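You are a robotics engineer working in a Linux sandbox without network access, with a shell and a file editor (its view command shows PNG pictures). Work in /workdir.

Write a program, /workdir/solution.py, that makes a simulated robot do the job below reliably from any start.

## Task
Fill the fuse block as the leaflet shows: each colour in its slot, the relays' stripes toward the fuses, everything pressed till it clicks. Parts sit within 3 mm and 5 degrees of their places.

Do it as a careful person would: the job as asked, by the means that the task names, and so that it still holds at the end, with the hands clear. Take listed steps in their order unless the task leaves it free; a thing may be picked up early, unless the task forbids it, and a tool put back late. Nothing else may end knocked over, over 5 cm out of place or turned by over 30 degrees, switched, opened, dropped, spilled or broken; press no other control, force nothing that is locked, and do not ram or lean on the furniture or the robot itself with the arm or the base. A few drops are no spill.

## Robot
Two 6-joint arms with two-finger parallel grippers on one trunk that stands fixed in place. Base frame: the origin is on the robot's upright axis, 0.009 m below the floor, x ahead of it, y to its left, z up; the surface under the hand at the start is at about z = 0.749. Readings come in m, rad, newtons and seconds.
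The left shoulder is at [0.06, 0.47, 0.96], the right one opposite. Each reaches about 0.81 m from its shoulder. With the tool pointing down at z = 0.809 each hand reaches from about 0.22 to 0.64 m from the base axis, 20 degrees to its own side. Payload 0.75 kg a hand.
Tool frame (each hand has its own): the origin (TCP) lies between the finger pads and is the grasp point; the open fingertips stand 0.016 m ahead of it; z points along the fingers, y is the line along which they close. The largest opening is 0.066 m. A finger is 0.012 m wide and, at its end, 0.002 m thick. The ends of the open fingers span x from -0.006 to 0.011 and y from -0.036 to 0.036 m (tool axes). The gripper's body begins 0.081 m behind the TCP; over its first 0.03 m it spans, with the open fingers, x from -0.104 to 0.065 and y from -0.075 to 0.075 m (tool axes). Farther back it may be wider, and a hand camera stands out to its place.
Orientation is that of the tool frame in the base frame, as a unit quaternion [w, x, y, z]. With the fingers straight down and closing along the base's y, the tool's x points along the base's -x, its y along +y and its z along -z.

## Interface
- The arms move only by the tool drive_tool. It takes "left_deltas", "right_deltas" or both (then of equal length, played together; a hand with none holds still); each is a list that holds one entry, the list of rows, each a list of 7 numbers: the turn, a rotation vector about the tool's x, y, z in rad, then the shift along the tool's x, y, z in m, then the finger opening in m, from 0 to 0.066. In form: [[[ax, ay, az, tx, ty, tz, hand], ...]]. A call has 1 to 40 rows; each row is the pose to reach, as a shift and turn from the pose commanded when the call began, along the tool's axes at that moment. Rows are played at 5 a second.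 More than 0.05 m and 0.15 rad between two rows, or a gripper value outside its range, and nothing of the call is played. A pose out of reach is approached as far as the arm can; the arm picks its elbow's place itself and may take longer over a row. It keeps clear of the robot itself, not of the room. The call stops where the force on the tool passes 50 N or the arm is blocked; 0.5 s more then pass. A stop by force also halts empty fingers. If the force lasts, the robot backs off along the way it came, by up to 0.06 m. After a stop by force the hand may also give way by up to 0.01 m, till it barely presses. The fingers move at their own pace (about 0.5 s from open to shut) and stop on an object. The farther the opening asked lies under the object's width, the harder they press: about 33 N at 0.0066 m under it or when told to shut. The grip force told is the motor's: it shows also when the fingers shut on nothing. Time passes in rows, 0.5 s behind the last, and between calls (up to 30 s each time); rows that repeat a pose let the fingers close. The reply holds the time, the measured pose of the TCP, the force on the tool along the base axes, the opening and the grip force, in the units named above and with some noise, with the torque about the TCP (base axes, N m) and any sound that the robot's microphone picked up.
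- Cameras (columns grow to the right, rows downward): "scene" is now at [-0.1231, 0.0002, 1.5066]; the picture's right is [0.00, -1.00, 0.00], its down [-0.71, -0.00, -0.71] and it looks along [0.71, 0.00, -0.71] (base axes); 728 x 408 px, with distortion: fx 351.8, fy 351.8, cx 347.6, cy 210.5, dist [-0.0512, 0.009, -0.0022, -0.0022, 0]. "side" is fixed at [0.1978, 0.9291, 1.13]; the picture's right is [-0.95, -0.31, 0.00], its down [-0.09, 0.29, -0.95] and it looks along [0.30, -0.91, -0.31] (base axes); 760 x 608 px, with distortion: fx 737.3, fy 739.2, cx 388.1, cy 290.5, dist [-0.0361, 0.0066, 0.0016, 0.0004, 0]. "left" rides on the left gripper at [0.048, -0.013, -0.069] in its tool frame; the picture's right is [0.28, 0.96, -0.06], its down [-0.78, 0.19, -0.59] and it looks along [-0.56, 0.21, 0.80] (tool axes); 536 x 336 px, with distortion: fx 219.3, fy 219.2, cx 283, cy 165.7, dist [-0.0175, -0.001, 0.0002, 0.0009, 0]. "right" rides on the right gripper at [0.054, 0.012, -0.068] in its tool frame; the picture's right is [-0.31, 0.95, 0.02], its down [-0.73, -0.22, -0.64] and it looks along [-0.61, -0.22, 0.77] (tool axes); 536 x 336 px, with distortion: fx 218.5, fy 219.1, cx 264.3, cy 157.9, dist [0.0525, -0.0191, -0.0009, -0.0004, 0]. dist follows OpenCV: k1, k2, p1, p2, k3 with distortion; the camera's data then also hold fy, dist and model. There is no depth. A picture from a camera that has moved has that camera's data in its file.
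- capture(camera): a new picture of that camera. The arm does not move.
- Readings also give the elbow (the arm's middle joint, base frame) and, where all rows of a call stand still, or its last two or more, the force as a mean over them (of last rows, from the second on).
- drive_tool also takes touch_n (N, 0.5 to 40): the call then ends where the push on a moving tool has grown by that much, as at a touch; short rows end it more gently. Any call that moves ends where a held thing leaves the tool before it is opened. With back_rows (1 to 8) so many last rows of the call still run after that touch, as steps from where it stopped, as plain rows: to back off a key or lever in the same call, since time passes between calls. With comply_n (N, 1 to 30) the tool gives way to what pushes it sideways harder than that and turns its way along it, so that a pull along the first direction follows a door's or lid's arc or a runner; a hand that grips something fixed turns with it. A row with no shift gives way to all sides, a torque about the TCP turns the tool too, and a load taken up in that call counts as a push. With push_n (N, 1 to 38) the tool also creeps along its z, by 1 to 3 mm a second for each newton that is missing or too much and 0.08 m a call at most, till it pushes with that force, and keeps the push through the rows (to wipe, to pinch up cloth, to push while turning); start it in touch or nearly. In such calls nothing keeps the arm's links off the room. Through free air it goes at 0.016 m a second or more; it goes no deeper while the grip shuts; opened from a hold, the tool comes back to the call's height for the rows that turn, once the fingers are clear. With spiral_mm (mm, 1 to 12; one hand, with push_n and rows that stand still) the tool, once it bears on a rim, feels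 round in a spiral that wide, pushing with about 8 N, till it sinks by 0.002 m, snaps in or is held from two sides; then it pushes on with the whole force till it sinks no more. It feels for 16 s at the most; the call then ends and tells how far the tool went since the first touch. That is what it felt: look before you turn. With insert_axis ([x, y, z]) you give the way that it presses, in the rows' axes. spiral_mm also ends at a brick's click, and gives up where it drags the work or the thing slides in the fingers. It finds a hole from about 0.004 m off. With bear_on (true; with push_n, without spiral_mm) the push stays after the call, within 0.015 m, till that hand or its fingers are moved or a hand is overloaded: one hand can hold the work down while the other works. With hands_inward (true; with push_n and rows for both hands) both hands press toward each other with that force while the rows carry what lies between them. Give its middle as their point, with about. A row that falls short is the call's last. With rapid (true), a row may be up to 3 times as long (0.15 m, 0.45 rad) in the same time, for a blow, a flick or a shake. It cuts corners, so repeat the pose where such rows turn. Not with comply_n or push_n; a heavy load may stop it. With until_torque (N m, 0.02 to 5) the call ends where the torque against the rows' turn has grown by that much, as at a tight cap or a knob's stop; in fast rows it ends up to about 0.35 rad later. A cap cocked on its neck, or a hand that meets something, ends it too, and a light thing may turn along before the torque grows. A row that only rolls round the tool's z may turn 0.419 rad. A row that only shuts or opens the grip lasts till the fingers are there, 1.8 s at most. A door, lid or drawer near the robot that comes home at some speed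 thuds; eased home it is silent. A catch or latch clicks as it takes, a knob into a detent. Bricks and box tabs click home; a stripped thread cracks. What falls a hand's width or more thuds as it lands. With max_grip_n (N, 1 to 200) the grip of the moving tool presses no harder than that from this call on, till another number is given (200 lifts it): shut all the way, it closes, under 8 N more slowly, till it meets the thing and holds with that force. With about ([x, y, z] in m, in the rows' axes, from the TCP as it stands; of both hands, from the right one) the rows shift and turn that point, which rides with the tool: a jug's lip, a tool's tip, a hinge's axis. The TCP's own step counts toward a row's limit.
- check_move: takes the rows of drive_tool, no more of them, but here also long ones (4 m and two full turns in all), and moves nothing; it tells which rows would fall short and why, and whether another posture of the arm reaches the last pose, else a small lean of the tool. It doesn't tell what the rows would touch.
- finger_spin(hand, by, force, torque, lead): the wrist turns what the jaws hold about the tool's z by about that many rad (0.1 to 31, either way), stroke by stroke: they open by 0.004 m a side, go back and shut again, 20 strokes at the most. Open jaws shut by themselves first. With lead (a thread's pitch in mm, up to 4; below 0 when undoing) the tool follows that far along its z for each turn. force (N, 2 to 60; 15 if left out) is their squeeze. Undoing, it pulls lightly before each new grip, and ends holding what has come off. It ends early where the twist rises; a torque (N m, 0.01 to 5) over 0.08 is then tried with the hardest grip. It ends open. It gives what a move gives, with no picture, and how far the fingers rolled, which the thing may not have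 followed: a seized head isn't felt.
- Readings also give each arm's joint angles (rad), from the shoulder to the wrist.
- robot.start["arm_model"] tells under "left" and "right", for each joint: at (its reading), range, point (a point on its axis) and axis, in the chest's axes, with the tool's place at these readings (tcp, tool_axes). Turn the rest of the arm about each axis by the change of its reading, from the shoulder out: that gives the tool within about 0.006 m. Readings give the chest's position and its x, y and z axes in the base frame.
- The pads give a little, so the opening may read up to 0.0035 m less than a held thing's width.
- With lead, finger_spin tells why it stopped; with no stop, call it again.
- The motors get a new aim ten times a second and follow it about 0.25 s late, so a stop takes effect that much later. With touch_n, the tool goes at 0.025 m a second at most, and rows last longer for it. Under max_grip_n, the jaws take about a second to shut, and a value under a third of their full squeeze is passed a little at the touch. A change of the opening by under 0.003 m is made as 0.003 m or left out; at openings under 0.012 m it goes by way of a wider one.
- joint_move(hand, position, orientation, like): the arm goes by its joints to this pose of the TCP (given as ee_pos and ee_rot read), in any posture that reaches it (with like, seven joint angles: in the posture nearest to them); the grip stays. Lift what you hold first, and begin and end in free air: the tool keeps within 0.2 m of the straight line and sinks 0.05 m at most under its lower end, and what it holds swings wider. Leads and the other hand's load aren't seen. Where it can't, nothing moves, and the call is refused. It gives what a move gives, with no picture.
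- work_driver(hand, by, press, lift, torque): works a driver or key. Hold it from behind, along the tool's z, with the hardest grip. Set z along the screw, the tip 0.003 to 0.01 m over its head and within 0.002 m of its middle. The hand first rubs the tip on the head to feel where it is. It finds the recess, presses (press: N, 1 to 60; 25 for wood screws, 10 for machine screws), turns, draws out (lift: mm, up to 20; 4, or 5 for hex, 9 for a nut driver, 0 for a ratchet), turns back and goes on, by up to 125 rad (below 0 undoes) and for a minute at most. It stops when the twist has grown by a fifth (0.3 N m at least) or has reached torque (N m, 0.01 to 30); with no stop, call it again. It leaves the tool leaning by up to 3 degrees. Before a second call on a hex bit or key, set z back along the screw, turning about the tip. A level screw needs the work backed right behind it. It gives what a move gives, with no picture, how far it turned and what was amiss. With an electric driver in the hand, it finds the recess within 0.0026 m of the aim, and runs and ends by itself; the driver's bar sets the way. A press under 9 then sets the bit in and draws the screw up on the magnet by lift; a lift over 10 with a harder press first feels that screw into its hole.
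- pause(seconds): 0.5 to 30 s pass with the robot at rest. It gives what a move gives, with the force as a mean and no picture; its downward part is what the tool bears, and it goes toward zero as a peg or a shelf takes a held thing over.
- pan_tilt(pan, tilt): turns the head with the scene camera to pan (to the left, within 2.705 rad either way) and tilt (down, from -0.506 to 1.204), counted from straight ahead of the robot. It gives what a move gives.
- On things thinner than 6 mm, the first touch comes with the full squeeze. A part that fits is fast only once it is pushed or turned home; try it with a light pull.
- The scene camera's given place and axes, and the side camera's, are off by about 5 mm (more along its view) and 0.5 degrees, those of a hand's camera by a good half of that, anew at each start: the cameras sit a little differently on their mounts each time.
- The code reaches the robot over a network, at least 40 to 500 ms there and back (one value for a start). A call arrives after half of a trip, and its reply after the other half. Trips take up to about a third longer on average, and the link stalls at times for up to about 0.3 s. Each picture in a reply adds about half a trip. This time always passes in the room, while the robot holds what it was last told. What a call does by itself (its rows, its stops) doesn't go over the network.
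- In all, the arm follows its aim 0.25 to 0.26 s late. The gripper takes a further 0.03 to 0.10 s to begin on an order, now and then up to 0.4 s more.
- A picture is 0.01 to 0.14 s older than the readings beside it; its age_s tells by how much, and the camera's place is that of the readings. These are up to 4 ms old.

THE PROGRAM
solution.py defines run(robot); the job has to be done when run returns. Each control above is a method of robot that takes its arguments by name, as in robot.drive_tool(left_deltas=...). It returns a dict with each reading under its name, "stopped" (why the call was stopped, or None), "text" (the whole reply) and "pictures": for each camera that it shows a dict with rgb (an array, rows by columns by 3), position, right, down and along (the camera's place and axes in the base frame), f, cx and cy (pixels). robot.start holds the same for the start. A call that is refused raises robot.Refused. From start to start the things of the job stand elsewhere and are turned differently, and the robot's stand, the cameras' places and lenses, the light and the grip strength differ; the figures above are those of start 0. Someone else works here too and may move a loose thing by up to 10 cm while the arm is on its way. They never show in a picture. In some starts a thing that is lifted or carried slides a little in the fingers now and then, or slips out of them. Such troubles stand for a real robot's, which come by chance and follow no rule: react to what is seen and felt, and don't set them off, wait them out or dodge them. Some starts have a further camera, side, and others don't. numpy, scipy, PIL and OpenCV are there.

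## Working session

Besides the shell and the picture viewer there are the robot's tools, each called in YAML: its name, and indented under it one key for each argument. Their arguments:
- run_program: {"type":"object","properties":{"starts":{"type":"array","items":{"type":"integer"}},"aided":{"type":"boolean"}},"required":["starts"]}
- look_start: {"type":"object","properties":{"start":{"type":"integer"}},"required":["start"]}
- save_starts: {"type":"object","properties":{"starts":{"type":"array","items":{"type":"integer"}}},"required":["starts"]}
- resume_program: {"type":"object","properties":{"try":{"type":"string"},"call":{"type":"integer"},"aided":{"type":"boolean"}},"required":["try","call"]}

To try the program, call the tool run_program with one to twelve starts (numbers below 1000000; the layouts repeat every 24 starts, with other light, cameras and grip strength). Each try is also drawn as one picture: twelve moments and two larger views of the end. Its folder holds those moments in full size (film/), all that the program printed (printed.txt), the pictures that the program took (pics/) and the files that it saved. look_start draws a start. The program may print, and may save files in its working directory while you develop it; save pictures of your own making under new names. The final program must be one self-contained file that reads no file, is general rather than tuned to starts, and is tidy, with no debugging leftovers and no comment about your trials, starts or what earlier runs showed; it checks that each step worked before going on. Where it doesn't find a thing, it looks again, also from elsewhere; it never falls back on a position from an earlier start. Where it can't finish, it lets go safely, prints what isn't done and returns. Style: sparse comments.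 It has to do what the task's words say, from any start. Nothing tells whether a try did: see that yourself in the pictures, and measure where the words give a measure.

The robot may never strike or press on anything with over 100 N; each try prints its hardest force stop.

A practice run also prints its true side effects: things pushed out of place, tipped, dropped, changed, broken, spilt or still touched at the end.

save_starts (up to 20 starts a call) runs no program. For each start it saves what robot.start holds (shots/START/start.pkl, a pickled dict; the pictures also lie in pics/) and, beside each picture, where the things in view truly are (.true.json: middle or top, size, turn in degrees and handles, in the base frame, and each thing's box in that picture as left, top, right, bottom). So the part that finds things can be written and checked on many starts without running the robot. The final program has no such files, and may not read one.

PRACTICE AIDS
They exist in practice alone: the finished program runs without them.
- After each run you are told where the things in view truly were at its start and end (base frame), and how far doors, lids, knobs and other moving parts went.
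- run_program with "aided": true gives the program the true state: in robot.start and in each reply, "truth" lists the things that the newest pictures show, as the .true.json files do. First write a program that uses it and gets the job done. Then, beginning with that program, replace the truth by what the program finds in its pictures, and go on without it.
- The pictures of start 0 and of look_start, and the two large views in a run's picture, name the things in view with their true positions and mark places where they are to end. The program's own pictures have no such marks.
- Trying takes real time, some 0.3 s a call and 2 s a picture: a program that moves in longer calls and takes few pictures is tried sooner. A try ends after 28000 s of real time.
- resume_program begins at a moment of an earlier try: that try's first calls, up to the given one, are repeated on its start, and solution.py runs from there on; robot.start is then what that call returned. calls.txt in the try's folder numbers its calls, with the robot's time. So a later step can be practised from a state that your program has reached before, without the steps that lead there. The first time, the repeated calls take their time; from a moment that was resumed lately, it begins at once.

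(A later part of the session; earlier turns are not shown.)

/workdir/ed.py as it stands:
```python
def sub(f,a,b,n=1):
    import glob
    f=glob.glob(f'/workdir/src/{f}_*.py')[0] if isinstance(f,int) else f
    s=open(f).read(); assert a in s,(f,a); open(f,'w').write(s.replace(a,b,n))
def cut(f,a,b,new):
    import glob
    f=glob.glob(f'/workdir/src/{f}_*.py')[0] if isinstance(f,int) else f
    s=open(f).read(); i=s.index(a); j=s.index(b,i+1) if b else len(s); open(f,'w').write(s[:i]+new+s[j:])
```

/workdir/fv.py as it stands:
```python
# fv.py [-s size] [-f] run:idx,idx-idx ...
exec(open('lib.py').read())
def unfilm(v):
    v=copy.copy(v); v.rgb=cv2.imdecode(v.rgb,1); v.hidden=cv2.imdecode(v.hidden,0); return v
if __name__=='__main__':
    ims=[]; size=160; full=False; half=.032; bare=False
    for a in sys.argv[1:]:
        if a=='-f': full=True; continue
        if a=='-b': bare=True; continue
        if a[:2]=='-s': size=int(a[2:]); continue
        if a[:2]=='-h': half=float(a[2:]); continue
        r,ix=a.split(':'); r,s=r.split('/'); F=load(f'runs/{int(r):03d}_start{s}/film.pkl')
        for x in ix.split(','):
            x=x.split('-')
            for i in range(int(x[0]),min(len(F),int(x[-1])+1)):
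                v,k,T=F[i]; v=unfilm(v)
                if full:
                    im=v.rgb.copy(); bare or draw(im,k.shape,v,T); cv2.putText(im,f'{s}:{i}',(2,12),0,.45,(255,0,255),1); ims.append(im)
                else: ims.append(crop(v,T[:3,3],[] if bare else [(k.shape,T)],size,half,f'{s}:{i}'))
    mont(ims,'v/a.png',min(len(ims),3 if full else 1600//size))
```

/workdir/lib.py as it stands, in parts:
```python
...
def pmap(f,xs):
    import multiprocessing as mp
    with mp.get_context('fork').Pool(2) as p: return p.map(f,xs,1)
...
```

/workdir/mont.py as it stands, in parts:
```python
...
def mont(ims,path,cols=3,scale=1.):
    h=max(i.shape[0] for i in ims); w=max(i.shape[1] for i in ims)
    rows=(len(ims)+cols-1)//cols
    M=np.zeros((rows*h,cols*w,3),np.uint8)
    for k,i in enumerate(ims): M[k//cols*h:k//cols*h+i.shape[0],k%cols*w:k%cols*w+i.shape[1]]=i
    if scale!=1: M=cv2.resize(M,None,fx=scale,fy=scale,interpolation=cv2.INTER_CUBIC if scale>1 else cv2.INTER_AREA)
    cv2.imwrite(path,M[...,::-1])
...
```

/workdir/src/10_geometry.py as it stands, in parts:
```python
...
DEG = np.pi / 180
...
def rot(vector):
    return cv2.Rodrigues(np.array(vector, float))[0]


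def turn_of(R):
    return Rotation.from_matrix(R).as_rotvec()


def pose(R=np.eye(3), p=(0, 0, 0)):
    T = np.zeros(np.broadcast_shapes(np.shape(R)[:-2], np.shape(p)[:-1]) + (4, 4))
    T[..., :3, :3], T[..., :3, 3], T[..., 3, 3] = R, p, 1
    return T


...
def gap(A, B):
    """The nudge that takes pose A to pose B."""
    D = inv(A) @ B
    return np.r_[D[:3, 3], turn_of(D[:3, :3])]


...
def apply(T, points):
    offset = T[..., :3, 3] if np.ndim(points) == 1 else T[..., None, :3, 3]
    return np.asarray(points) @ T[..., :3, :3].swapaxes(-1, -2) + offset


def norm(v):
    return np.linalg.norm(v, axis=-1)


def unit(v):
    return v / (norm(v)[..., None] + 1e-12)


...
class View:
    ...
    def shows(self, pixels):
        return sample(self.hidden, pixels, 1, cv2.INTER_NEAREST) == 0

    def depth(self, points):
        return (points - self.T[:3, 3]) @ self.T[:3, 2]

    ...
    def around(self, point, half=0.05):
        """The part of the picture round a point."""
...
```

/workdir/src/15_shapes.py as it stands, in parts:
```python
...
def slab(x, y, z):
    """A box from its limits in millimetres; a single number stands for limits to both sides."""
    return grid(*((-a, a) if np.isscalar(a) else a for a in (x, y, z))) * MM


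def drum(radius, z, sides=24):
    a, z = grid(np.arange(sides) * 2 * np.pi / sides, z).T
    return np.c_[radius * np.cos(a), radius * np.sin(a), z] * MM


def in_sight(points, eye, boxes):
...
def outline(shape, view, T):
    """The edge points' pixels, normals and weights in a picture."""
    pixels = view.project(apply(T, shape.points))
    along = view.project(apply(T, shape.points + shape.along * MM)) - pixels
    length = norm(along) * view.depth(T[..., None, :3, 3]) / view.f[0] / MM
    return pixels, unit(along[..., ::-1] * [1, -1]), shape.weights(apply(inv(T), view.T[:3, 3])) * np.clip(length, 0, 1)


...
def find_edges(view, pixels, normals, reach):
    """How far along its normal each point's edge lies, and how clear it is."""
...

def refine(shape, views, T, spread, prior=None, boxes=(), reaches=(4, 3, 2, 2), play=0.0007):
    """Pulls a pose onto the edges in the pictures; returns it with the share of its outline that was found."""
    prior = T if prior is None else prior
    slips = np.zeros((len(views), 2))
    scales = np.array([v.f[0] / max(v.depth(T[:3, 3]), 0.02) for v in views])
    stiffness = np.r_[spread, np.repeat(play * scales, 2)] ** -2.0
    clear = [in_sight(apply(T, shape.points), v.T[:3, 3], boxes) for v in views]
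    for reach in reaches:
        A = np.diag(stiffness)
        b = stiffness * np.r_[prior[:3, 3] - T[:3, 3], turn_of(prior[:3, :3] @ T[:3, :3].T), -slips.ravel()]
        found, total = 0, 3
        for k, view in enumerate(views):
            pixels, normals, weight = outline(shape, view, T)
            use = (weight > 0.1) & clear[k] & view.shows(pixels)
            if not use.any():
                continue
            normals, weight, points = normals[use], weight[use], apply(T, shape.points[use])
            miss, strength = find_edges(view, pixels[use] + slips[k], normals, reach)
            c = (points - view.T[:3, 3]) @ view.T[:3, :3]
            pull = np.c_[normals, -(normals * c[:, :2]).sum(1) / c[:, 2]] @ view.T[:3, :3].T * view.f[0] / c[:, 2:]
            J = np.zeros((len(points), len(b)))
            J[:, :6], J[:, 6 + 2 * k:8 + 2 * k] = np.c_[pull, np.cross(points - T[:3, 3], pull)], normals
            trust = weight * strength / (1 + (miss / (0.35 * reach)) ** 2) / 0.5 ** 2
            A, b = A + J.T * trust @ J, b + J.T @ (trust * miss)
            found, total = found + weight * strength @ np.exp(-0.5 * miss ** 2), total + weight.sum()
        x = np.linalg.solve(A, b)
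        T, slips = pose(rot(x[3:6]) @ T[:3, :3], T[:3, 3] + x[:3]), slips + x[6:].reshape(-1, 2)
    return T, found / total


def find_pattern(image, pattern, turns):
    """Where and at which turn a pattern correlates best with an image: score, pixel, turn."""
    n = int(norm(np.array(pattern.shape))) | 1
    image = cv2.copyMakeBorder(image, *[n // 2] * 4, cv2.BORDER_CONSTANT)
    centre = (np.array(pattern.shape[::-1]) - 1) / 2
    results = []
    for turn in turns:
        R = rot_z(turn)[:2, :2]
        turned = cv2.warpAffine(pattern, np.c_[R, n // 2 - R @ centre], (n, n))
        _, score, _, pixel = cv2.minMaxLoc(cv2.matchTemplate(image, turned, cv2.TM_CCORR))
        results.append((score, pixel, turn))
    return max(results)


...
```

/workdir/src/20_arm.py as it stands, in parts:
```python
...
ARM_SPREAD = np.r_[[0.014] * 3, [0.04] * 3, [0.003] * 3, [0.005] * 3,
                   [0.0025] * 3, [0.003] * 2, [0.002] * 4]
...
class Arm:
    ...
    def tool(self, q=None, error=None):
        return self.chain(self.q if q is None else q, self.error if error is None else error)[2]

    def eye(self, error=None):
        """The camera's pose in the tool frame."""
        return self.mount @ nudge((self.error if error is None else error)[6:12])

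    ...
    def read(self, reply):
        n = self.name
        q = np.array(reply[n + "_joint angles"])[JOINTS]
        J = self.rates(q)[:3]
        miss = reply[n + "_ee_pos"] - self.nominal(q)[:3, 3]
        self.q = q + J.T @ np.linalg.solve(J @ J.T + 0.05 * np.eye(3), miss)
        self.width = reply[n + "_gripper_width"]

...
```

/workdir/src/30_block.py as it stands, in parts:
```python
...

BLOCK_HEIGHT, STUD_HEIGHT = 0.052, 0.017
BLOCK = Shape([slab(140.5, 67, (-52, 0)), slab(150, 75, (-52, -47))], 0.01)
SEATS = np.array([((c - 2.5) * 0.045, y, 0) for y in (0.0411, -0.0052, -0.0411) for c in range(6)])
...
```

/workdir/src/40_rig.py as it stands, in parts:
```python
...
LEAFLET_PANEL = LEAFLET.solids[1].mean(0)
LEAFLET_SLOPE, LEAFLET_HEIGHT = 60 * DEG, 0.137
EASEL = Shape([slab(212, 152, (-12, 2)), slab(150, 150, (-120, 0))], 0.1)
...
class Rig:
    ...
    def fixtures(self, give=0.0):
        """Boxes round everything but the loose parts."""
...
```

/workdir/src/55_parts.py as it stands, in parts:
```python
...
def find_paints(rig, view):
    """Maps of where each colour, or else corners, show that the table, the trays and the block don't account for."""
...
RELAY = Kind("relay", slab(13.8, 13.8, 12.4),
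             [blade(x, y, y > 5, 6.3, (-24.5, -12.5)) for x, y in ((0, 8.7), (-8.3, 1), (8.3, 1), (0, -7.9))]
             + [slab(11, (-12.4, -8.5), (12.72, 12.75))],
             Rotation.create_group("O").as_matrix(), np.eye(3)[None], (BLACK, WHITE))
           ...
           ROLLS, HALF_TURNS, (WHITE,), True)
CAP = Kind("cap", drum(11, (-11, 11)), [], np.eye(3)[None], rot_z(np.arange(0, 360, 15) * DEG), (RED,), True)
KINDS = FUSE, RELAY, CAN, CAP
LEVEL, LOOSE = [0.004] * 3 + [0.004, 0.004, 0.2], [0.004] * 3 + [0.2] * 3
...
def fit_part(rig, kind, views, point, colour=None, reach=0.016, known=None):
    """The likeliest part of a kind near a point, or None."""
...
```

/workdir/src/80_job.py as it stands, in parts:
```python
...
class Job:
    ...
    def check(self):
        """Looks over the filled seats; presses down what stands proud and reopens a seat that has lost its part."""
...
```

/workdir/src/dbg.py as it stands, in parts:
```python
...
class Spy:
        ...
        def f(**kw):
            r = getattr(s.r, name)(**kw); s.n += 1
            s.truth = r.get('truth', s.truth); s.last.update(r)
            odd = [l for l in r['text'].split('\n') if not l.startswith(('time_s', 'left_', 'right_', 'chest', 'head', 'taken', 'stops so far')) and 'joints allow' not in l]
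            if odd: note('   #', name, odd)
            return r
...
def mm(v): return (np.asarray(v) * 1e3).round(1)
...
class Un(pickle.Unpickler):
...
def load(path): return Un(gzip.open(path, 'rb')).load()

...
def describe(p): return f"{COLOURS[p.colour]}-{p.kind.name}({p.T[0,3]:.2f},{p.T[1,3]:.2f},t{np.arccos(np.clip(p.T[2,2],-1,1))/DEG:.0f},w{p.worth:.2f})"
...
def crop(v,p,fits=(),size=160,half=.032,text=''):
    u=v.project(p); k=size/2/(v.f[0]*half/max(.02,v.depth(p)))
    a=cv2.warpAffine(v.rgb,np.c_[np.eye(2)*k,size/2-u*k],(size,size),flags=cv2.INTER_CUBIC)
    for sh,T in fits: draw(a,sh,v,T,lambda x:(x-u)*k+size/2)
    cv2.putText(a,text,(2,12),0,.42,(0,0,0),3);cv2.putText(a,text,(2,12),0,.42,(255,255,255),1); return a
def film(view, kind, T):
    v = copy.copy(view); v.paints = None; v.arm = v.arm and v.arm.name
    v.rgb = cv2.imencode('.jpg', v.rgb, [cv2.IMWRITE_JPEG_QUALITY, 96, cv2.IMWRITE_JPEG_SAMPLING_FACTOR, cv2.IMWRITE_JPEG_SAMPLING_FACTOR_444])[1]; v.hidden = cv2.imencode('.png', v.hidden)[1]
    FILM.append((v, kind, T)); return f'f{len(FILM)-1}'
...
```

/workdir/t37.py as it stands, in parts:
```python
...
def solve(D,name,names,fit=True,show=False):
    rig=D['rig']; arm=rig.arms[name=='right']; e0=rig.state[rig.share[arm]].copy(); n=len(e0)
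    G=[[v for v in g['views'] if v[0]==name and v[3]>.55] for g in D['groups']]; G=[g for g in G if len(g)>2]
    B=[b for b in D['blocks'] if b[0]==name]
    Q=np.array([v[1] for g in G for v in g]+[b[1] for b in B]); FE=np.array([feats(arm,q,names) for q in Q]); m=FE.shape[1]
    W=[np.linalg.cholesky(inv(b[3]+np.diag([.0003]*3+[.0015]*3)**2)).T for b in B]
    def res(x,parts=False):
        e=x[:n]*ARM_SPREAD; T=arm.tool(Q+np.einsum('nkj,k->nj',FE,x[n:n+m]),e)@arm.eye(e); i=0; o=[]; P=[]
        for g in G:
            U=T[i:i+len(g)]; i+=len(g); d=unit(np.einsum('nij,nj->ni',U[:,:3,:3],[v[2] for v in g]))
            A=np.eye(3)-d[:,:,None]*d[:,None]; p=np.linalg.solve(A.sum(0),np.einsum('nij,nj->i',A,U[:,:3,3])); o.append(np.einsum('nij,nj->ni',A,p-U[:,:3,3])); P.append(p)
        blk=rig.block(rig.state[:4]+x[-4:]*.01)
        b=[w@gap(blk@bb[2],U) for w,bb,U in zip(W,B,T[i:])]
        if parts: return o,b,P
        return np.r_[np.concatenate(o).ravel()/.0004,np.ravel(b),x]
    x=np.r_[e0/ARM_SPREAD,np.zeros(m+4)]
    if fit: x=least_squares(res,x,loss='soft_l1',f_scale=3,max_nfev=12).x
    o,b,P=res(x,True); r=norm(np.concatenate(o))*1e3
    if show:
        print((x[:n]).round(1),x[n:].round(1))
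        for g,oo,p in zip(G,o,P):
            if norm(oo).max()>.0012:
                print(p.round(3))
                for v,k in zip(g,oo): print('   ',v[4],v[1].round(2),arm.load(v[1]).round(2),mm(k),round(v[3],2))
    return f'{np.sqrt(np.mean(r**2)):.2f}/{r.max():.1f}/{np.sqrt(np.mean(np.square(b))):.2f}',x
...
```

```bash
cd /workdir && cat > t38.py <<'E'
exec(open('t37.py').read().split('def one')[0])
D=load('cache/m22_6.pkl'); rig=D['rig']; arm=rig.arms[1]; arm.error=rig.state[rig.share[arm]]
F=load('runs/022_start6/film.pkl')
for g in D['groups']:
    if g['arm']!='right': continue
    U=np.array([arm.tool(v[1])@arm.eye() for v in g['views']])
    P=np.array([apply(u,v[2]) for u,v in zip(U,g['views'])]); P2=np.array([apply(F[v[4]][0].T,v[2]) for v in g['views']])
    print(g['views'][0][4],g['kind'],[round(v[3],2) for v in g['views']],mm(g['T'][2,3]-rig.table),*mm(P-g['T'][:3,3]),'|',*mm(P2-g['T'][:3,3]))
C=load('runs/022_start6/check.pkl')
for c in C:
    r=Un(io.BytesIO(C[c])).load().rig; print(c,mm(r.state[:4]),(r.state[r.share[r.arms[1]]]/ARM_SPREAD).round(1))
E
python3 t38.py
```

```text
0 can [np.float64(0.73), np.float64(0.71), np.float64(0.73), np.float64(0.74)] 15.9 [-0.8  0.7  0.7] [ 0.7 -0.5 -1. ] [-1.1  0.5  0.2] [-0.6  0.6 -0.5] | [-0.8  0.7  0.7] [ 0.7 -0.5 -1. ] [-1.1  0.5  0.2] [-0.6  0.6 -0.5]
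5 can [np.float64(0.61), np.float64(0.83), np.float64(0.74), np.float64(0.85)] 14.4 [ 0.  -0.6  1.4] [ 1.1 -0.5 -0.4] [-0.3  0.9  0.1] [-0.3  0.2  1.1] | [ 0.  -0.6  1.4] [ 1.1 -0.5 -0.4] [-0.3  0.9  0.1] [-0.3  0.2  1.1]
12 relay [np.float64(0.89), np.float64(0.81), np.float64(0.84), np.float64(0.84)] 36.0 [ 0.2 -0.3  0.4] [-0.  -0.2 -0.4] [-0.3 -0.4 -0.5] [ 0.7 -0.3 -0.9] | [ 0.1 -0.3  0.4] [-0.1 -0.2 -0.4] [-0.3 -0.4 -0.5] [ 0.6 -0.3 -0.9]
19 relay [np.float64(0.78), np.float64(0.77), np.float64(0.81), np.float64(0.69)] 22.1 [ 0.8  0.1 -0.4] [ 1.1 -0.4  1. ] [-2.2  0.8 -1. ] [ 0.1 -0.5  0.7] | [ 0.6  0.1 -0.3] [ 0.9 -0.5  1. ] [-2.3  0.6 -1. ] [-0.1 -0.4  0.8]
68 relay [np.float64(0.76), np.float64(0.69), np.float64(0.79), np.float64(0.77)] 11.9 [ 0.8 -0.1 -0.1] [ 3.3 -0.4 -0.6] [-1.4  0.5 -1.3] [-0.3  0.6  0.3] | [ 0.6 -0.1  0.3] [ 3.1 -0.4 -0.2] [-1.5  0.5 -0.9] [-0.4  0.6  0.7]
73 relay [np.float64(0.79), np.float64(0.71), np.float64(0.76), np.float64(0.7)] 13.0 [0.  0.4 1.7] [-0.4 -1.2 -1. ] [-0.   2.2 -0.2] [-0.2  1.3  0.4] | [-0.2  0.4  2. ] [-0.6 -1.2 -0.7] [-0.1  2.1  0.1] [-0.3  1.2  0.7]
78 relay [np.float64(0.67), np.float64(0.71), np.float64(0.8), np.float64(0.77)] 13.0 [ 0.8 -0.6 -0.8] [ 1.7 -2.7 -1.1] [-0.4  0.7 -1.1] [ 0.  -0.1 -0. ] | [ 0.6 -0.6 -0.4] [ 1.5 -2.7 -0.7] [-0.5  0.6 -0.8] [-0.  -0.2  0.3]
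83 relay [np.float64(0.77), np.float64(0.78), np.float64(0.78), np.float64(0.75)] 33.4 [0.5 0.2 1.3] [-1.9 -0.7  0.1] [2.6 0.8 0.6] [0.8 0.3 1.1] | [0.3 0.1 1.4] [-2.1 -0.7  0.1] [2.4 0.7 0.7] [0.7 0.2 1.2]
90 relay [np.float64(0.75), np.float64(0.7), np.float64(0.73), np.float64(0.63)] 16.9 [0.2 0.5 0.1] [-2.1 -2.2  0.1] [1.5 2.9 0.1] [0.8 1.  3. ] | [0.  0.5 0.2] [-2.3 -2.2  0.2] [1.3 2.7 0.2] [0.6 0.8 3. ]
101 relay [np.float64(0.71), np.float64(0.68), np.float64(0.79), np.float64(0.71)] 11.7 [ 0.4 -0.6  0.3] [ 0.9 -1.8  0.2] [0.1 2.1 0.1] [0.8 1.3 2.7] | [ 0.2 -0.5  0.9] [ 0.8 -1.8  0.8] [-0.   2.1  0.7] [0.6 1.2 3.1]
108 relay [np.float64(0.79), np.float64(0.74), np.float64(0.77), np.float64(0.83)] 16.4 [ 0.1 -0.5  0.9] [-0.4  0.3 -0.3] [ 0.9  0.  -1.2] [ 0.6  0.3 -1.2] | [-0.1 -0.5  1.2] [-0.5  0.3 -0. ] [ 0.6 -0.1 -1.1] [ 0.3  0.1 -1.2]
119 relay [np.float64(0.77), np.float64(0.7), np.float64(0.81), np.float64(0.76)] 16.0 [ 1.  -0.2  0. ] [ 0.2  0.2 -1.5] [ 0.4 -0.1 -1.4] [-0.   1.2 -1.5] | [ 0.7 -0.2  0.7] [ 0.1  0.2 -0.9] [ 0.2 -0.2 -0.8] [-0.1  1.  -1.1]
150 fuse [np.float64(0.92), np.float64(0.81), np.float64(0.78), np.float64(0.66)] 2.9 [-1.2 -0.4 -0. ] [ 0.8 -1.   0. ] [ 0.9  2.5 -2.3] [0.3 0.5 0.4] | [-1.2 -0.5  0.1] [ 1.  -0.9  0.5] [ 1.   2.6 -2. ] [0.3 0.7 0.7]
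162 fuse [np.float64(0.89), np.float64(0.76), np.float64(0.84), np.float64(0.88)] 4.5 [-0.5  0.2  0.8] [ 1.2 -0.5 -1.9] [-1.6  0.1 -0.7] [-1.4  0.4 -0.6] | [0.  0.3 0.8] [ 1.5 -0.4 -1.7] [-1.5  0.4 -0.5] [-1.3  0.7 -0.5]
173 fuse [np.float64(0.91), np.float64(0.72), np.float64(0.85), np.float64(0.8)] 3.5 [ 0.1 -0.1  1.4] [-0.6 -1.9 -1.9] [ 0.1  1.8 -0.7] [-0.1  2.9 -0.4] | [0.7 0.1 1.4] [-0.5 -1.9 -1.8] [ 0.3  2.1 -0.7] [ 0.2  3.2 -0.4]
84 [  544.7   -78.3   788.2 -1569.6] [-0.7 -0.  -0.4  1.2 -0.9  1.1 -0.4 -0.2 -0.7  0.2  0.2  0.4 -0.3 -0.2 -0.2  1.1  0.9 -1.1  0.1 -0.2  0.2]
105 [  544.7   -78.3   788.2 -1569.6] [-0.7 -0.  -0.4  1.2 -0.9  1.1 -0.4 -0.2 -0.7  0.2  0.2  0.4 -0.3 -0.2 -0.2  1.1  0.9 -1.1  0.1 -0.2  0.2]
133 [  544.4   -78.9   788.2 -1565.9] [-0.7 -0.  -0.4  1.2 -0.9  1.1 -0.4 -0.2 -0.7  0.2  0.2  0.5 -0.3 -0.2 -0.2  1.1  0.9 -1.1  0.1 -0.2  0.1]
160 [  544.4   -78.4   788.3 -1570.8] [-0.7 -0.1 -0.4  1.2 -0.9  1.1 -0.4 -0.2 -0.7  0.1  0.2  0.5 -0.3 -0.2 -0.2  1.   1.3 -1.2  0.2 -0.4  0. ]
178 [  544.4   -78.4   788.3 -1570.8] [-0.7 -0.1 -0.4  1.2 -0.9  1.1 -0.4 -0.2 -0.7  0.1  0.2  0.5 -0.3 -0.2 -0.2  1.   1.3 -1.2  0.2 -0.4  0. ]
200 [  544.4   -78.4   788.3 -1570.8] [-0.7 -0.1 -0.4  1.2 -0.9  1.1 -0.4 -0.2 -0.7  0.1  0.2  0.5 -0.3 -0.2 -0.2  1.   1.3 -1.2  0.2 -0.4  0. ]
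214 [  544.4   -78.4   788.3 -1570.8] [-0.7 -0.1 -0.4  1.2 -0.9  1.1 -0.4 -0.2 -0.7  0.1  0.2  0.5 -0.3 -0.2 -0.2  1.   1.3 -1.2  0.2 -0.4  0. ]
235 [  544.4   -78.4   788.3 -1570.8] [-0.7 -0.1 -0.4  1.2 -0.9  1.1 -0.4 -0.2 -0.7  0.1  0.2  0.5 -0.3 -0.2 -0.2  1.   1.3 -1.2  0.2 -0.4  0. ]
255 [  544.4   -78.4   788.3 -1570.8] [-0.7 -0.1 -0.4  1.2 -0.9  1.1 -0.4 -0.2 -0.7  0.1  0.2  0.5 -0.3 -0.2 -0.2  1.   1.3 -1.2  0.2 -0.4  0. ]
273 [  544.4   -78.4   788.3 -1570.8] [-0.7 -0.1 -0.4  1.2 -0.9  1.1 -0.4 -0.2 -0.7  0.1  0.2  0.5 -0.3 -0.2 -0.2  1.   1.3 -1.2  0.2 -0.4  0. ]
292 [  544.4   -78.4   788.3 -1570.8] [-0.7 -0.1 -0.4  1.2 -0.9  1.1 -0.4 -0.2 -0.7  0.1  0.2  0.5 -0.3 -0.2 -0.2  1.   1.3 -1.2  0.2 -0.4  0. ]
312 [  544.4   -78.4   788.3 -1570.8] [-0.7 -0.1 -0.4  1.2 -0.9  1.1 -0.4 -0.2 -0.7  0.1  0.2  0.5 -0.3 -0.2 -0.2  1.   1.3 -1.2  0.2 -0.4  0. ]
331 [  544.4   -78.4   788.3 -1570.8] [-0.7 -0.1 -0.4  1.2 -0.9  1.1 -0.4 -0.2 -0.7  0.1  0.2  0.5 -0.3 -0.2 -0.2  1.   1.3 -1.2  0.2 -0.4  0. ]
350 [  544.4   -78.4   788.3 -1570.8] [-0.7 -0.1 -0.4  1.2 -0.9  1.1 -0.4 -0.2 -0.7  0.1  0.2  0.5 -0.3 -0.2 -0.2  1.   1.3 -1.2  0.2 -0.4  0. ]
373 [  544.4   -78.4   788.3 -1570.8] [-0.7 -0.1 -0.4  1.2 -0.9  1.1 -0.4 -0.2 -0.7  0.1  0.2  0.5 -0.3 -0.2 -0.2  1.   1.3 -1.2  0.2 -0.4  0. ]
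394 [  544.4   -78.4   788.3 -1570.8] [-0.7 -0.1 -0.4  1.2 -0.9  1.1 -0.4 -0.2 -0.7  0.1  0.2  0.5 -0.3 -0.2 -0.2  1.   1.3 -1.2  0.2 -0.4  0. ]
416 [  544.4   -78.4   788.3 -1570.8] [-0.7 -0.1 -0.4  1.2 -0.9  1.1 -0.4 -0.2 -0.7  0.1  0.2  0.5 -0.3 -0.2 -0.2  1.   1.3 -1.2  0.2 -0.4  0. ]
445 [  544.3   -78.6   788.3 -1570.8] [-0.7 -0.1 -0.4  1.2 -0.9  1.1 -0.4 -0.2 -0.7  0.1  0.2  0.5 -0.2 -0.2 -0.3  1.   1.4 -1.3  0.2 -0.4  0. ]
490 [  544.    -78.6   788.2 -1570.5] [-0.7 -0.1 -0.4  1.2 -0.9  1.1 -0.4 -0.1 -0.7  0.1  0.2  0.5 -0.3 -0.2 -0.2  1.2  1.5 -1.4  0.2 -0.3  0.1]
520 [  544.    -78.8   788.3 -1571. ] [-0.7 -0.1 -0.4  1.2 -0.9  1.1 -0.4 -0.2 -0.7  0.1  0.3  0.5 -0.2 -0.2 -0.2  1.2  1.6 -1.4  0.2 -0.2 -0. ]
567 [  543.7   -78.5   788.2 -1570.3] [-0.7 -0.1 -0.4  1.2 -0.9  1.1 -0.4 -0.1 -0.8  0.1  0.2  0.4 -0.2 -0.2 -0.2  1.1  1.6 -1.4  0.2 -0.3  0. ]
600 [  543.7   -79.    788.2 -1571.4] [-0.7 -0.1 -0.4  1.2 -0.9  1.1 -0.3 -0.1 -0.8  0.1  0.2  0.4 -0.2 -0.2 -0.2  1.1  1.6 -1.4  0.2 -0.3  0. ]
630 [  544.2   -78.8   788.3 -1571.3] [-0.7 -0.1 -0.4  1.2 -0.9  1.1 -0.3 -0.1 -0.8  0.1  0.2  0.4 -0.2 -0.2 -0.2  1.1  1.6 -1.4  0.2 -0.2  0. ]
659 [  544.4   -79.2   788.1 -1572.3] [-0.7 -0.1 -0.4  1.2 -0.9  1.1 -0.3 -0.1 -0.8  0.1  0.2  0.4 -0.2 -0.1 -0.3  1.1  1.6 -1.4  0.2 -0.2  0. ]
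704 [  543.8   -78.1   788.  -1572.7] [-0.7 -0.1 -0.4  1.2 -0.9  1.1 -0.3 -0.2 -0.7  0.1  0.2  0.4 -0.2 -0.1 -0.3  1.2  1.5 -1.4  0.2 -0.2  0.1]
731 [  544.9   -78.7   787.8 -1570.8] [-0.8 -0.1 -0.4  1.2 -0.9  1.1 -0.4 -0.1 -0.7  0.1  0.2  0.4 -0.3 -0.1 -0.2  1.1  1.4 -1.3  0.4 -0.3  0.4]
752 [  544.9   -78.7   787.8 -1570.8] [-0.8 -0.1 -0.4  1.2 -0.9  1.1 -0.4 -0.1 -0.7  0.1  0.2  0.4 -0.3 -0.1 -0.2  1.1  1.4 -1.3  0.4 -0.3  0.4]
781 [  544.7   -78.5   787.7 -1566.3] [-0.8 -0.  -0.4  1.2 -0.9  1.1 -0.4 -0.1 -0.7  0.1  0.2  0.4 -0.3 -0.1 -0.2  1.1  1.4 -1.3  0.5 -0.3  0.5]
801 [  544.7   -78.5   787.7 -1566.3] [-0.8 -0.  -0.4  1.2 -0.9  1.1 -0.4 -0.1 -0.7  0.1  0.2  0.4 -0.3 -0.1 -0.2  1.1  1.4 -1.3  0.5 -0.3  0.5]
832 [  544.    -78.5   787.7 -1563.9] [-0.8 -0.  -0.4  1.2 -0.9  1.1 -0.4 -0.1 -0.7  0.1  0.2  0.4 -0.3 -0.1 -0.2  1.1  1.4 -1.3  0.5 -0.4  0.6]
860 [  544.6   -79.    787.7 -1569.7] [-0.8 -0.  -0.4  1.2 -0.9  1.1 -0.4 -0.1 -0.7  0.1  0.2  0.4 -0.2 -0.1 -0.2  1.1  1.3 -1.3  0.5 -0.4  0.6]
888 [  544.4   -78.9   787.7 -1569.8] [-0.8 -0.  -0.4  1.2 -0.9  1.1 -0.4 -0.1 -0.7  0.1  0.2  0.4 -0.2 -0.1 -0.2  1.1  1.3 -1.3  0.5 -0.4  0.6]
915 [  544.8   -79.2   787.7 -1572.4] [-0.8 -0.  -0.4  1.2 -0.9  1.1 -0.4 -0.1 -0.7  0.1  0.2  0.4 -0.3 -0.1 -0.2  1.1  1.3 -1.3  0.5 -0.4  0.6]
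935 [  544.8   -79.2   787.7 -1572.4] [-0.8 -0.  -0.4  1.2 -0.9  1.1 -0.4 -0.1 -0.7  0.1  0.2  0.4 -0.3 -0.1 -0.2  1.1  1.3 -1.3  0.5 -0.4  0.6]
```

```bash
cd /workdir && mkdir -p old/v22 && cp src/* old/v22/ && cat ed.py && cat > t39.py <<'E'
# refit inspects and hovers: height of flat parts over the table, hover offsets
exec(open('fv.py').read().split("if __name__")[0])
import re
def one(rs):
    r,s=rs; d=f'runs/{r:03d}_start{s}'; F=load(d+'/film.pkl'); C=load(d+'/check.pkl'); o=[]
    for l in open(d+'/notes.txt').read().split('\n'):
        w=l.split()
        if len(w)<3: continue
        if w[2]=='====': rig=Un(io.BytesIO(C[int(w[0])])).load().rig; T=None
        if w[2]=='inspect' and w[7]!='None' and float(w[7].split(',w')[1][:-1])>.65:
            ids=[int(x) for x in re.findall(r' f(\d+)',l)]; vs=[unfilm(F[i][0]) for i in ids]; _,k,T=F[ids[0]]; name=w[7].split('(')[0]
            T,share=refine(k.shape,vs,T,LEVEL,boxes=rig.fixtures(),reaches=(3,2,2))
            z=apply(T,k.shape.corners)[:,2].min()-rig.table
        if w[2]=='hover' and T is not None:
            v=unfilm(F[int(w[-1][1:])][0])
            near,wide=(refine(k.shape,[v],T,[.002,.002,.0007]+[.003]*3,boxes=rig.fixtures(),reaches=rr,play=.0003) for rr in ((3,2,2),(7,4,3,2)))
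            U,sh=wide if wide[1]>near[1]+.12 else near
            o.append((name if k is RELAY else k.name,s,ids[0],share,z*1e3,sh,norm(U[:3,3]-T[:3,3])*1e3,norm(T[:2,3]-[.33,0])<.13))
    return o
R=sum(pmap(one,[(22,s) for s in (0,1,3,4,5,6)]),[])
for n in sorted(set(r[0] for r in R)):
    A=np.array([r[3:] for r in R if r[0]==n]); z=A[(A[:,4]>0),1]
    print(n,len(A),'share %.2f z %.2f+-%.2f hover %.2f off %.2f'%(A[:,0].mean(),z.mean(),z.std(),A[:,2].mean(),np.sqrt(np.mean(A[:,3]**2))))
print([(r[0],r[1],r[2],round(float(r[5]),2),round(float(r[6]),1)) for r in R if r[5]<.6 or r[6]>2.5])
E
python3 t39.py
python3 - <<'E'
from ed import *
cut(15,'def refine(','def find_pattern','''def refine(shape, views, T, spread, boxes=(), reaches=(4, 3, 2, 2), play=0.0007):
    """Pulls a pose onto the edges in the pictures; returns it with the share of its outline that was found.

    Each picture may slip by the play, and blur may make the shape seem a little larger or smaller.
    """
    prior, swell, slips = T, 0, np.zeros((len(views), 2))
    scales = np.array([v.f[0] / max(v.depth(T[:3, 3]), 0.02) for v in views])
    stiffness = np.r_[spread, 0.0005 / np.ptp(shape.corners), np.repeat(play * scales, 2)] ** -2.0
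    clear = [in_sight(apply(T, shape.points), v.T[:3, 3], boxes) for v in views]
    for reach in reaches:
        A = np.diag(stiffness)
        b = stiffness * np.r_[prior[:3, 3] - T[:3, 3], turn_of(prior[:3, :3] @ T[:3, :3].T), -swell, -slips.ravel()]
        found, total = 0, 3
        for k, view in enumerate(views):
            pixels, normals, weight = outline(shape, view, T @ pose(np.eye(3) * (1 + swell)))
            use = (weight > 0.1) & clear[k] & view.shows(pixels)
            if not use.any():
                continue
            normals, weight, points = normals[use], weight[use], apply(T, shape.points[use])
            miss, strength = find_edges(view, pixels[use] + slips[k], normals, reach)
            c, lever = (points - view.T[:3, 3]) @ view.T[:3, :3], points - T[:3, 3]
            pull = np.c_[normals, -(normals * c[:, :2]).sum(1) / c[:, 2]] @ view.T[:3, :3].T * view.f[0] / c[:, 2:]
            J = np.zeros((len(points), len(b)))
            J[:, :7], J[:, 7 + 2 * k:9 + 2 * k] = np.c_[pull, np.cross(lever, pull), (lever * pull).sum(1)], normals
            trust = weight * strength / (1 + (miss / (0.35 * reach)) ** 2) / 0.5 ** 2
            A, b = A + J.T * trust @ J, b + J.T @ (trust * miss)
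            found, total = found + weight * strength @ np.exp(-0.5 * miss ** 2), total + weight.sum()
        x = np.linalg.solve(A, b)
        T, swell, slips = pose(rot(x[3:6]) @ T[:3, :3], T[:3, 3] + x[:3]), swell + x[6], slips + x[7:].reshape(-1, 2)
    return T, found / total


''')
E
grep -n "prior=" src/*.py; sed -n '/def find_pattern/,+2p' src/15_shapes.py; python3 t39.py
```

```text
def sub(f,a,b,n=1):
    import glob
    f=glob.glob(f'/workdir/src/{f}_*.py')[0] if isinstance(f,int) else f
    s=open(f).read(); assert a in s,(f,a); open(f,'w').write(s.replace(a,b,n))
def cut(f,a,b,new):
    import glob
    f=glob.glob(f'/workdir/src/{f}_*.py')[0] if isinstance(f,int) else f
    s=open(f).read(); i=s.index(a); j=s.index(b,i+1) if b else len(s); open(f,'w').write(s[:i]+new+s[j:])
black-relay 51 share 0.77 z -0.21+-0.85 hover 0.77 off 1.51
can 8 share 0.77 z -0.39+-0.05 hover 0.74 off 1.90
cap 5 share 0.82 z -2.66+-0.00 hover 0.88 off 1.21
fuse 88 share 0.87 z 2.06+-9.96 hover 0.77 off 1.71
white-relay 20 share 0.80 z 0.92+-0.55 hover 0.73 off 1.06
[('black-relay', 0, 69, 0.79, 3.4), ('fuse', 0, 112, 0.8, 2.7), ('fuse', 0, 119, 0.76, 3.5), ('fuse', 0, 174, 0.53, 1.5), ('can', 1, 0, 0.76, 2.6), ('white-relay', 1, 38, 0.46, 0.6), ('fuse', 1, 116, 0.84, 3.4), ('fuse', 1, 138, 0.88, 3.2), ('fuse', 1, 165, 0.59, 0.8), ('white-relay', 3, 40, 0.02, 0.6), ('fuse', 3, 79, 0.83, 3.1), ('fuse', 3, 120, 0.8, 2.7), ('can', 4, 0, 0.68, 3.8), ('black-relay', 4, 26, 0.58, 1.2), ('black-relay', 4, 36, 0.84, 3.0), ('fuse', 4, 69, 0.83, 2.7), ('fuse', 4, 111, 0.29, 0.9), ('fuse', 4, 122, 0.75, 2.6), ('fuse', 5, 117, 0.8, 3.0), ('fuse', 5, 141, 0.6, 2.7), ('fuse', 5, 153, 0.62, 2.6), ('fuse', 5, 191, 0.85, 3.0), ('black-relay', 6, 90, 0.55, 3.0), ('black-relay', 6, 101, 0.5, 1.6), ('fuse',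 6, 150, 0.59, 1.8), ('fuse', 6, 194, 0.58, 1.2)]
def find_pattern(image, pattern, turns):
    """Where and at which turn a pattern correlates best with an image: score, pixel, turn."""
    n = int(norm(np.array(pattern.shape))) | 1
black-relay 51 share 0.78 z 0.93+-1.13 hover 0.77 off 1.03
can 8 share 0.77 z 1.13+-0.44 hover 0.76 off 0.95
cap 5 share 0.85 z -1.22+-0.00 hover 0.88 off 0.67
fuse 88 share 0.87 z 3.59+-9.61 hover 0.81 off 1.04
white-relay 20 share 0.80 z 1.93+-0.40 hover 0.73 off 0.68
[('fuse', 0, 164, 0.57, 0.6), ('fuse', 0, 174, 0.56, 0.9), ('white-relay', 1, 38, 0.46, 0.5), ('white-relay', 3, 19, 0.58, 0.5), ('white-relay', 3, 40, 0.02, 0.6), ('black-relay', 5, 92, 0.57, 1.4), ('fuse', 5, 141, 0.81, 3.1), ('black-relay', 6, 90, 0.42, 1.8), ('black-relay', 6, 101, 0.67, 2.6), ('fuse', 6, 194, 0.59, 1.0)]
```

```bash
cd /workdir && for s in 0 1 3 4 5 6; do echo -n "$s: "; grep -h ' down ' runs/022_start$s/notes.txt | sed 's/.*\[//; s/\]//' | awk '{printf "%s ",$3}'; echo; done
cat > t40.py <<'E'
exec(open('t37.py').read().split('def one')[0])
for s in (0,1,3,4,5,6):
  D=load(f'cache/m22_{s}.pkl'); rig=D['rig']; F=load(f'runs/022_start{s}/film.pkl')
  for name in ('left','right'):
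    o=[]
    for g in D['groups']:
        vs=[v for v in g['views'] if v[3]>.55 and v[0]==name]
        if len(vs)<4: continue
        U=np.array([F[v[4]][0].T for v in vs]); d=unit(np.einsum('nij,nj->ni',U[:,:3,:3],[v[2] for v in vs]))
        A=np.eye(3)-d[:,:,None]*d[:,None]; p=np.linalg.solve(A.sum(0),np.einsum('nij,nj->i',A,U[:,:3,3]))
        k=globals()[g['kind'].upper()]; z=apply(pose(g['T'][:3,:3],p),k.shape.corners)[:,2].min()-rig.table
        if z<.0036: o.append(f"{k.name[0]}{z*1e3:.1f}/{(z+g['T'][2,3]-p[2])*1e3:.1f}({np.mean(norm(p-U[:,:3,3])/norm(np.array([v[2] for v in vs])))*100-100:.0f})")
    print(s,name,*o)
E
python3 t40.py
```

```text
0: 0.8 3. 2.9 0.4 0.7 1.6 0.9 0.3 
1: 4. 1.3 3.3 1.3 0.4 0.8 0.7 0.3 0.6 0.5 0.8 0.4 3.8 0.7 1.3 
3: 1.6 0.5 -0.3 -0.6 2.2 
4: 1.5 2.2 2.2 0.4 -0.4 
5: 1.6 1.5 0.5 1.8 1.2 1.3 4.8 0.1 4.2 4.6 
6: 1. 0.6 0.6 0.7 0.2 0.9 0.2 0.8 -0. 0.4 1.4 -0.2 0.1 0.3 1.7 0.4 0.6 -0.2 
0 left r0.6/1.2(-0) r1.1/-1.3(-2) f0.8/-1.6(-1) f1.4/-0.2(-1) f1.5/0.4(-2) f1.0/-2.5(-3) f1.6/-0.4(-2) f0.9/-0.3(-2) f1.0/-0.3(-2) f0.6/-0.2(-1) f0.6/-0.2(-1)
0 right c2.0/0.9(-1) c0.7/-0.6(-1) r1.5/0.0(-1) r1.3/1.6(0) r1.7/0.6(-1) f0.7/-0.1(-1) f0.6/-0.5(-1) f0.9/-0.4(-1) c-0.6/-3.0(-2)
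1 left r1.7/0.0(-1) r2.1/-0.3(-2) r1.5/-0.2(-2) r1.5/-0.3(-1) r1.6/-0.5(-2) r1.5/-1.1(-2) r1.6/-0.5(-2) r1.5/-0.8(-2) r1.9/-0.1(-2) r1.6/-0.1(-2) f2.0/-0.2(-2) f1.9/1.1(-1) f1.9/-0.5(-3) f1.9/1.7(-1) f2.2/0.0(-2) f1.7/-1.6(-2) f2.2/0.8(-1) f2.3/-0.1(-2) f2.4/0.5(-1) f2.0/1.0(-1)
1 right c1.6/0.6(-1) r0.9/-0.7(-1) r1.4/-0.6(-1) r1.6/1.6(0) r0.7/-1.9(-1) f1.5/-1.0(-2) c1.0/-1.8(-3)
3 left f1.6/-1.7(-2) f1.6/0.1(-2) f1.1/-0.4(-2) f1.4/-0.1(-1) f1.9/-0.2(-2) f1.3/-0.1(-1) f1.8/0.3(-1) f1.9/0.1(-1) f1.9/0.9(-1) f1.6/-0.3(-2)
3 right c2.7/1.1(-1) r2.0/0.8(-1) r3.0/1.5(-1) r2.0/0.7(-1) r2.3/1.5(-1) f2.0/0.5(-1) c-0.2/-2.6(-3)
4 left r3.2/0.8(-2) r2.9/0.7(-1) f2.2/-0.6(-3) f2.4/1.0(-2) f2.3/0.8(-2) f2.4/0.3(-2) f1.3/-0.2(-1) f1.2/-2.0(-2)
4 right c1.8/0.6(-2) r2.9/1.0(-1) r2.1/0.9(-1) r2.2/0.8(-1) r2.5/1.2(-1) f1.9/-0.1(-1) f1.7/-0.2(-2) f1.8/-0.5(-2) c-0.2/-2.4(-2)
5 left r1.4/0.2(-0) r2.2/1.2(0) r1.8/1.1(-1) r2.5/0.0(-2) r2.2/1.4(-1) f1.6/-0.5(-2) f-2.2/-3.8(-0) f2.9/0.8(-2) f2.3/-1.8(-3) f1.3/-1.0(-2) f1.6/1.1(-1) f2.5/0.4(-2) f2.1/0.3(-1) f2.2/0.4(-2)
5 right c3.2/1.2(-2) r3.3/2.4(-1) r3.3/0.7(-1) f1.1/0.6(-1) f1.1/0.4(-0) c1.6/-1.0(-3)
6 left r0.8/-0.5(-1) r0.9/0.8(-0) r0.6/1.0(-0) r1.2/0.0(-1) r1.1/0.2(-1) r1.2/-0.2(-1) r1.2/0.3(-1) r1.0/-0.2(-1) r0.8/0.0(-1) f0.9/1.4(-0) f1.0/1.2(-0) f-0.1/-0.9(-1) f0.7/0.7(-0) f0.5/-1.2(-1)
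6 right c1.7/0.9(-1) c0.8/-0.6(-1) r0.3/-2.1(-2) r0.8/-0.8(-1) r1.1/-0.9(-2) r1.9/-1.5(-2) r1.6/-2.3(-2) r1.7/2.5(0) r1.2/2.1(0) f0.6/-1.6(-2) f0.9/0.1(-1) f0.8/-0.9(-2)
```

```bash
cd /workdir && python3 - <<'E'
from ed import *
sub(30,'BLOCK_HEIGHT, STUD_HEIGHT = 0.052, 0.017','BLOCK_HEIGHT, STUD_HEIGHT = 0.0505, 0.017')
sub(30,'slab(140.5, 67, (-52, 0)), slab(150, 75, (-52, -47))','slab(140.5, 67, (-50.5, 0)), slab(150, 75, (-50.5, -46.5))')
sub(40,'60 * DEG, 0.137','60 * DEG, 0.136')
sub(55,'drum(11, (-11, 11))','drum(11, (-10, 10))')
sub(15,'0.0005 / np.ptp(shape.corners)','MM / np.ptp(shape.corners)')
E
sed -i 's/z=A\[(A\[:,4\]>0),1\]/z=A[A[:,1]<2.5,1]/' t39.py; python3 t39.py; sed -i 's/\[.002,.002,.0007\]/[.0015]*3/' t39.py; python3 t39.py;  sed -i 's/\[.0015\]\*3/[.001]*3/' t39.py; python3 t39.py
```

```text
black-relay 51 share 0.78 z -0.30+-1.20 hover 0.76 off 0.90
can 8 share 0.77 z 0.73+-0.91 hover 0.76 off 0.82
cap 5 share 0.92 z -0.30+-0.65 hover 0.89 off 0.47
fuse 88 share 0.87 z 0.05+-1.17 hover 0.80 off 0.84
white-relay 20 share 0.80 z 0.42+-0.54 hover 0.73 off 0.62
[('fuse', 0, 164, 0.58, 0.7), ('fuse', 0, 174, 0.56, 0.7), ('white-relay', 1, 38, 0.46, 0.5), ('white-relay', 3, 19, 0.58, 0.2), ('white-relay', 3, 40, 0.02, 0.5), ('black-relay', 5, 92, 0.54, 1.5), ('fuse', 5, 141, 0.82, 3.2), ('black-relay', 6, 73, 0.58, 0.5), ('black-relay', 6, 90, 0.44, 1.6), ('black-relay', 6, 101, 0.68, 2.6)]
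black-relay 51 share 0.78 z -0.30+-1.20 hover 0.76 off 0.80
can 8 share 0.77 z 0.73+-0.91 hover 0.76 off 0.80
cap 5 share 0.92 z -0.30+-0.65 hover 0.89 off 0.46
fuse 88 share 0.87 z 0.05+-1.17 hover 0.80 off 0.90
white-relay 20 share 0.80 z 0.42+-0.54 hover 0.73 off 0.64
[('fuse', 0, 164, 0.59, 0.7), ('fuse', 0, 174, 0.57, 0.5), ('white-relay', 1, 38, 0.46, 0.5), ('white-relay', 3, 19, 0.58, 0.8), ('white-relay', 3, 40, 0.02, 0.4), ('black-relay', 5, 92, 0.54, 1.2), ('fuse', 5, 141, 0.82, 2.9), ('black-relay', 6, 73, 0.58, 0.5), ('black-relay', 6, 90, 0.44, 1.1), ('fuse', 6, 194, 0.59, 1.0)]
black-relay 51 share 0.78 z -0.30+-1.20 hover 0.77 off 0.74
can 8 share 0.77 z 0.73+-0.91 hover 0.76 off 0.68
cap 5 share 0.92 z -0.30+-0.65 hover 0.89 off 0.43
fuse 88 share 0.87 z 0.05+-1.17 hover 0.80 off 0.77
white-relay 20 share 0.80 z 0.42+-0.54 hover 0.73 off 0.56
[('fuse', 0, 164, 0.59, 0.6), ('fuse', 0, 174, 0.57, 0.5), ('white-relay', 1, 38, 0.46, 0.5), ('white-relay', 3, 19, 0.58, 0.4), ('white-relay', 3, 40, 0.02, 0.3), ('black-relay', 5, 92, 0.54, 1.1), ('fuse', 5, 141, 0.82, 2.8), ('black-relay', 6, 73, 0.58, 0.4), ('black-relay', 6, 90, 0.44, 0.9), ('fuse', 6, 194, 0.6, 0.8)]
```

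```bash
cd /workdir && sed -i 's/\[.001\]\*3/[.0015]*3/' t39.py && cat > t41.py <<'E'
exec(open('fv.py').read().split("if __name")[0])
ims=[]
for s,call,i in [(6,445,90),(1,235,38),(5,451,92),(5,622,141),(6,373,73),(0,808,174)]:
    F=load(f'runs/022_start{s}/film.pkl'); rig=check(22,s,call).rig
    vs=[unfilm(F[j][0]) for j in range(i,i+3)]; _,k,T=F[i]
    for v in vs: find_paints(rig,v)
    p=fit_part(rig,k,[v.around(T[:3,3]) for v in vs],T[:3,3],known=T); print(s,i,describe(p),mm(gap(T,p.T)),mm(apply(p.T,k.shape.corners)[:,2].min()-rig.table)); T=p.T
    v=unfilm(F[i+3][0])
    near,wide=(refine(k.shape,[v],T,[.0015]*3+[.003]*3,boxes=rig.fixtures(),reaches=rr,play=.0003) for rr in ((3,2,2),(7,4,3,2)))
    U,sh=wide if wide[1]>near[1]+.12 else near
    ims+=[crop(u,T[:3,3],[(k.shape,T)],200,.03,f'{s}:{i}') for u in vs]+[crop(v,T[:3,3],[(k.shape,U)],200,.03,f'{near[1]:.2f} {wide[1]:.2f}')]
mont(ims,'v/a.png',8)
E
python3 t41.py
```

```text
6 90 black-relay(0.42,-0.30,t90,w0.82) [ 3.8 -1.8 -0.2  8.1 17.3 17.5] 1.1
1 38 white-relay(0.51,-0.24,t0,w0.92) [ 0.1  0.1  1.2 -8.1  1.8  3.1] 9.3
5 92 black-relay(0.39,-0.00,t89,w0.70) [-0.6 -2.6  0.7 -4.6 -4.1  1.7] 2.3
5 141 green-fuse(0.51,0.38,t91,w0.81) [  1.1   3.1   0.8  13.4  -6.3 -13.2] -0.2
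6 73 black-relay(0.35,-0.00,t90,w0.84) [-0.  -3.1  0.3 -2.1 -0.4  1.3] 0.6
0 174 yellow-fuse(0.36,-0.00,t90,w0.87) [   -0.1     0.1     0.1     2.8    -0.3 -3140.3] -1.5
```

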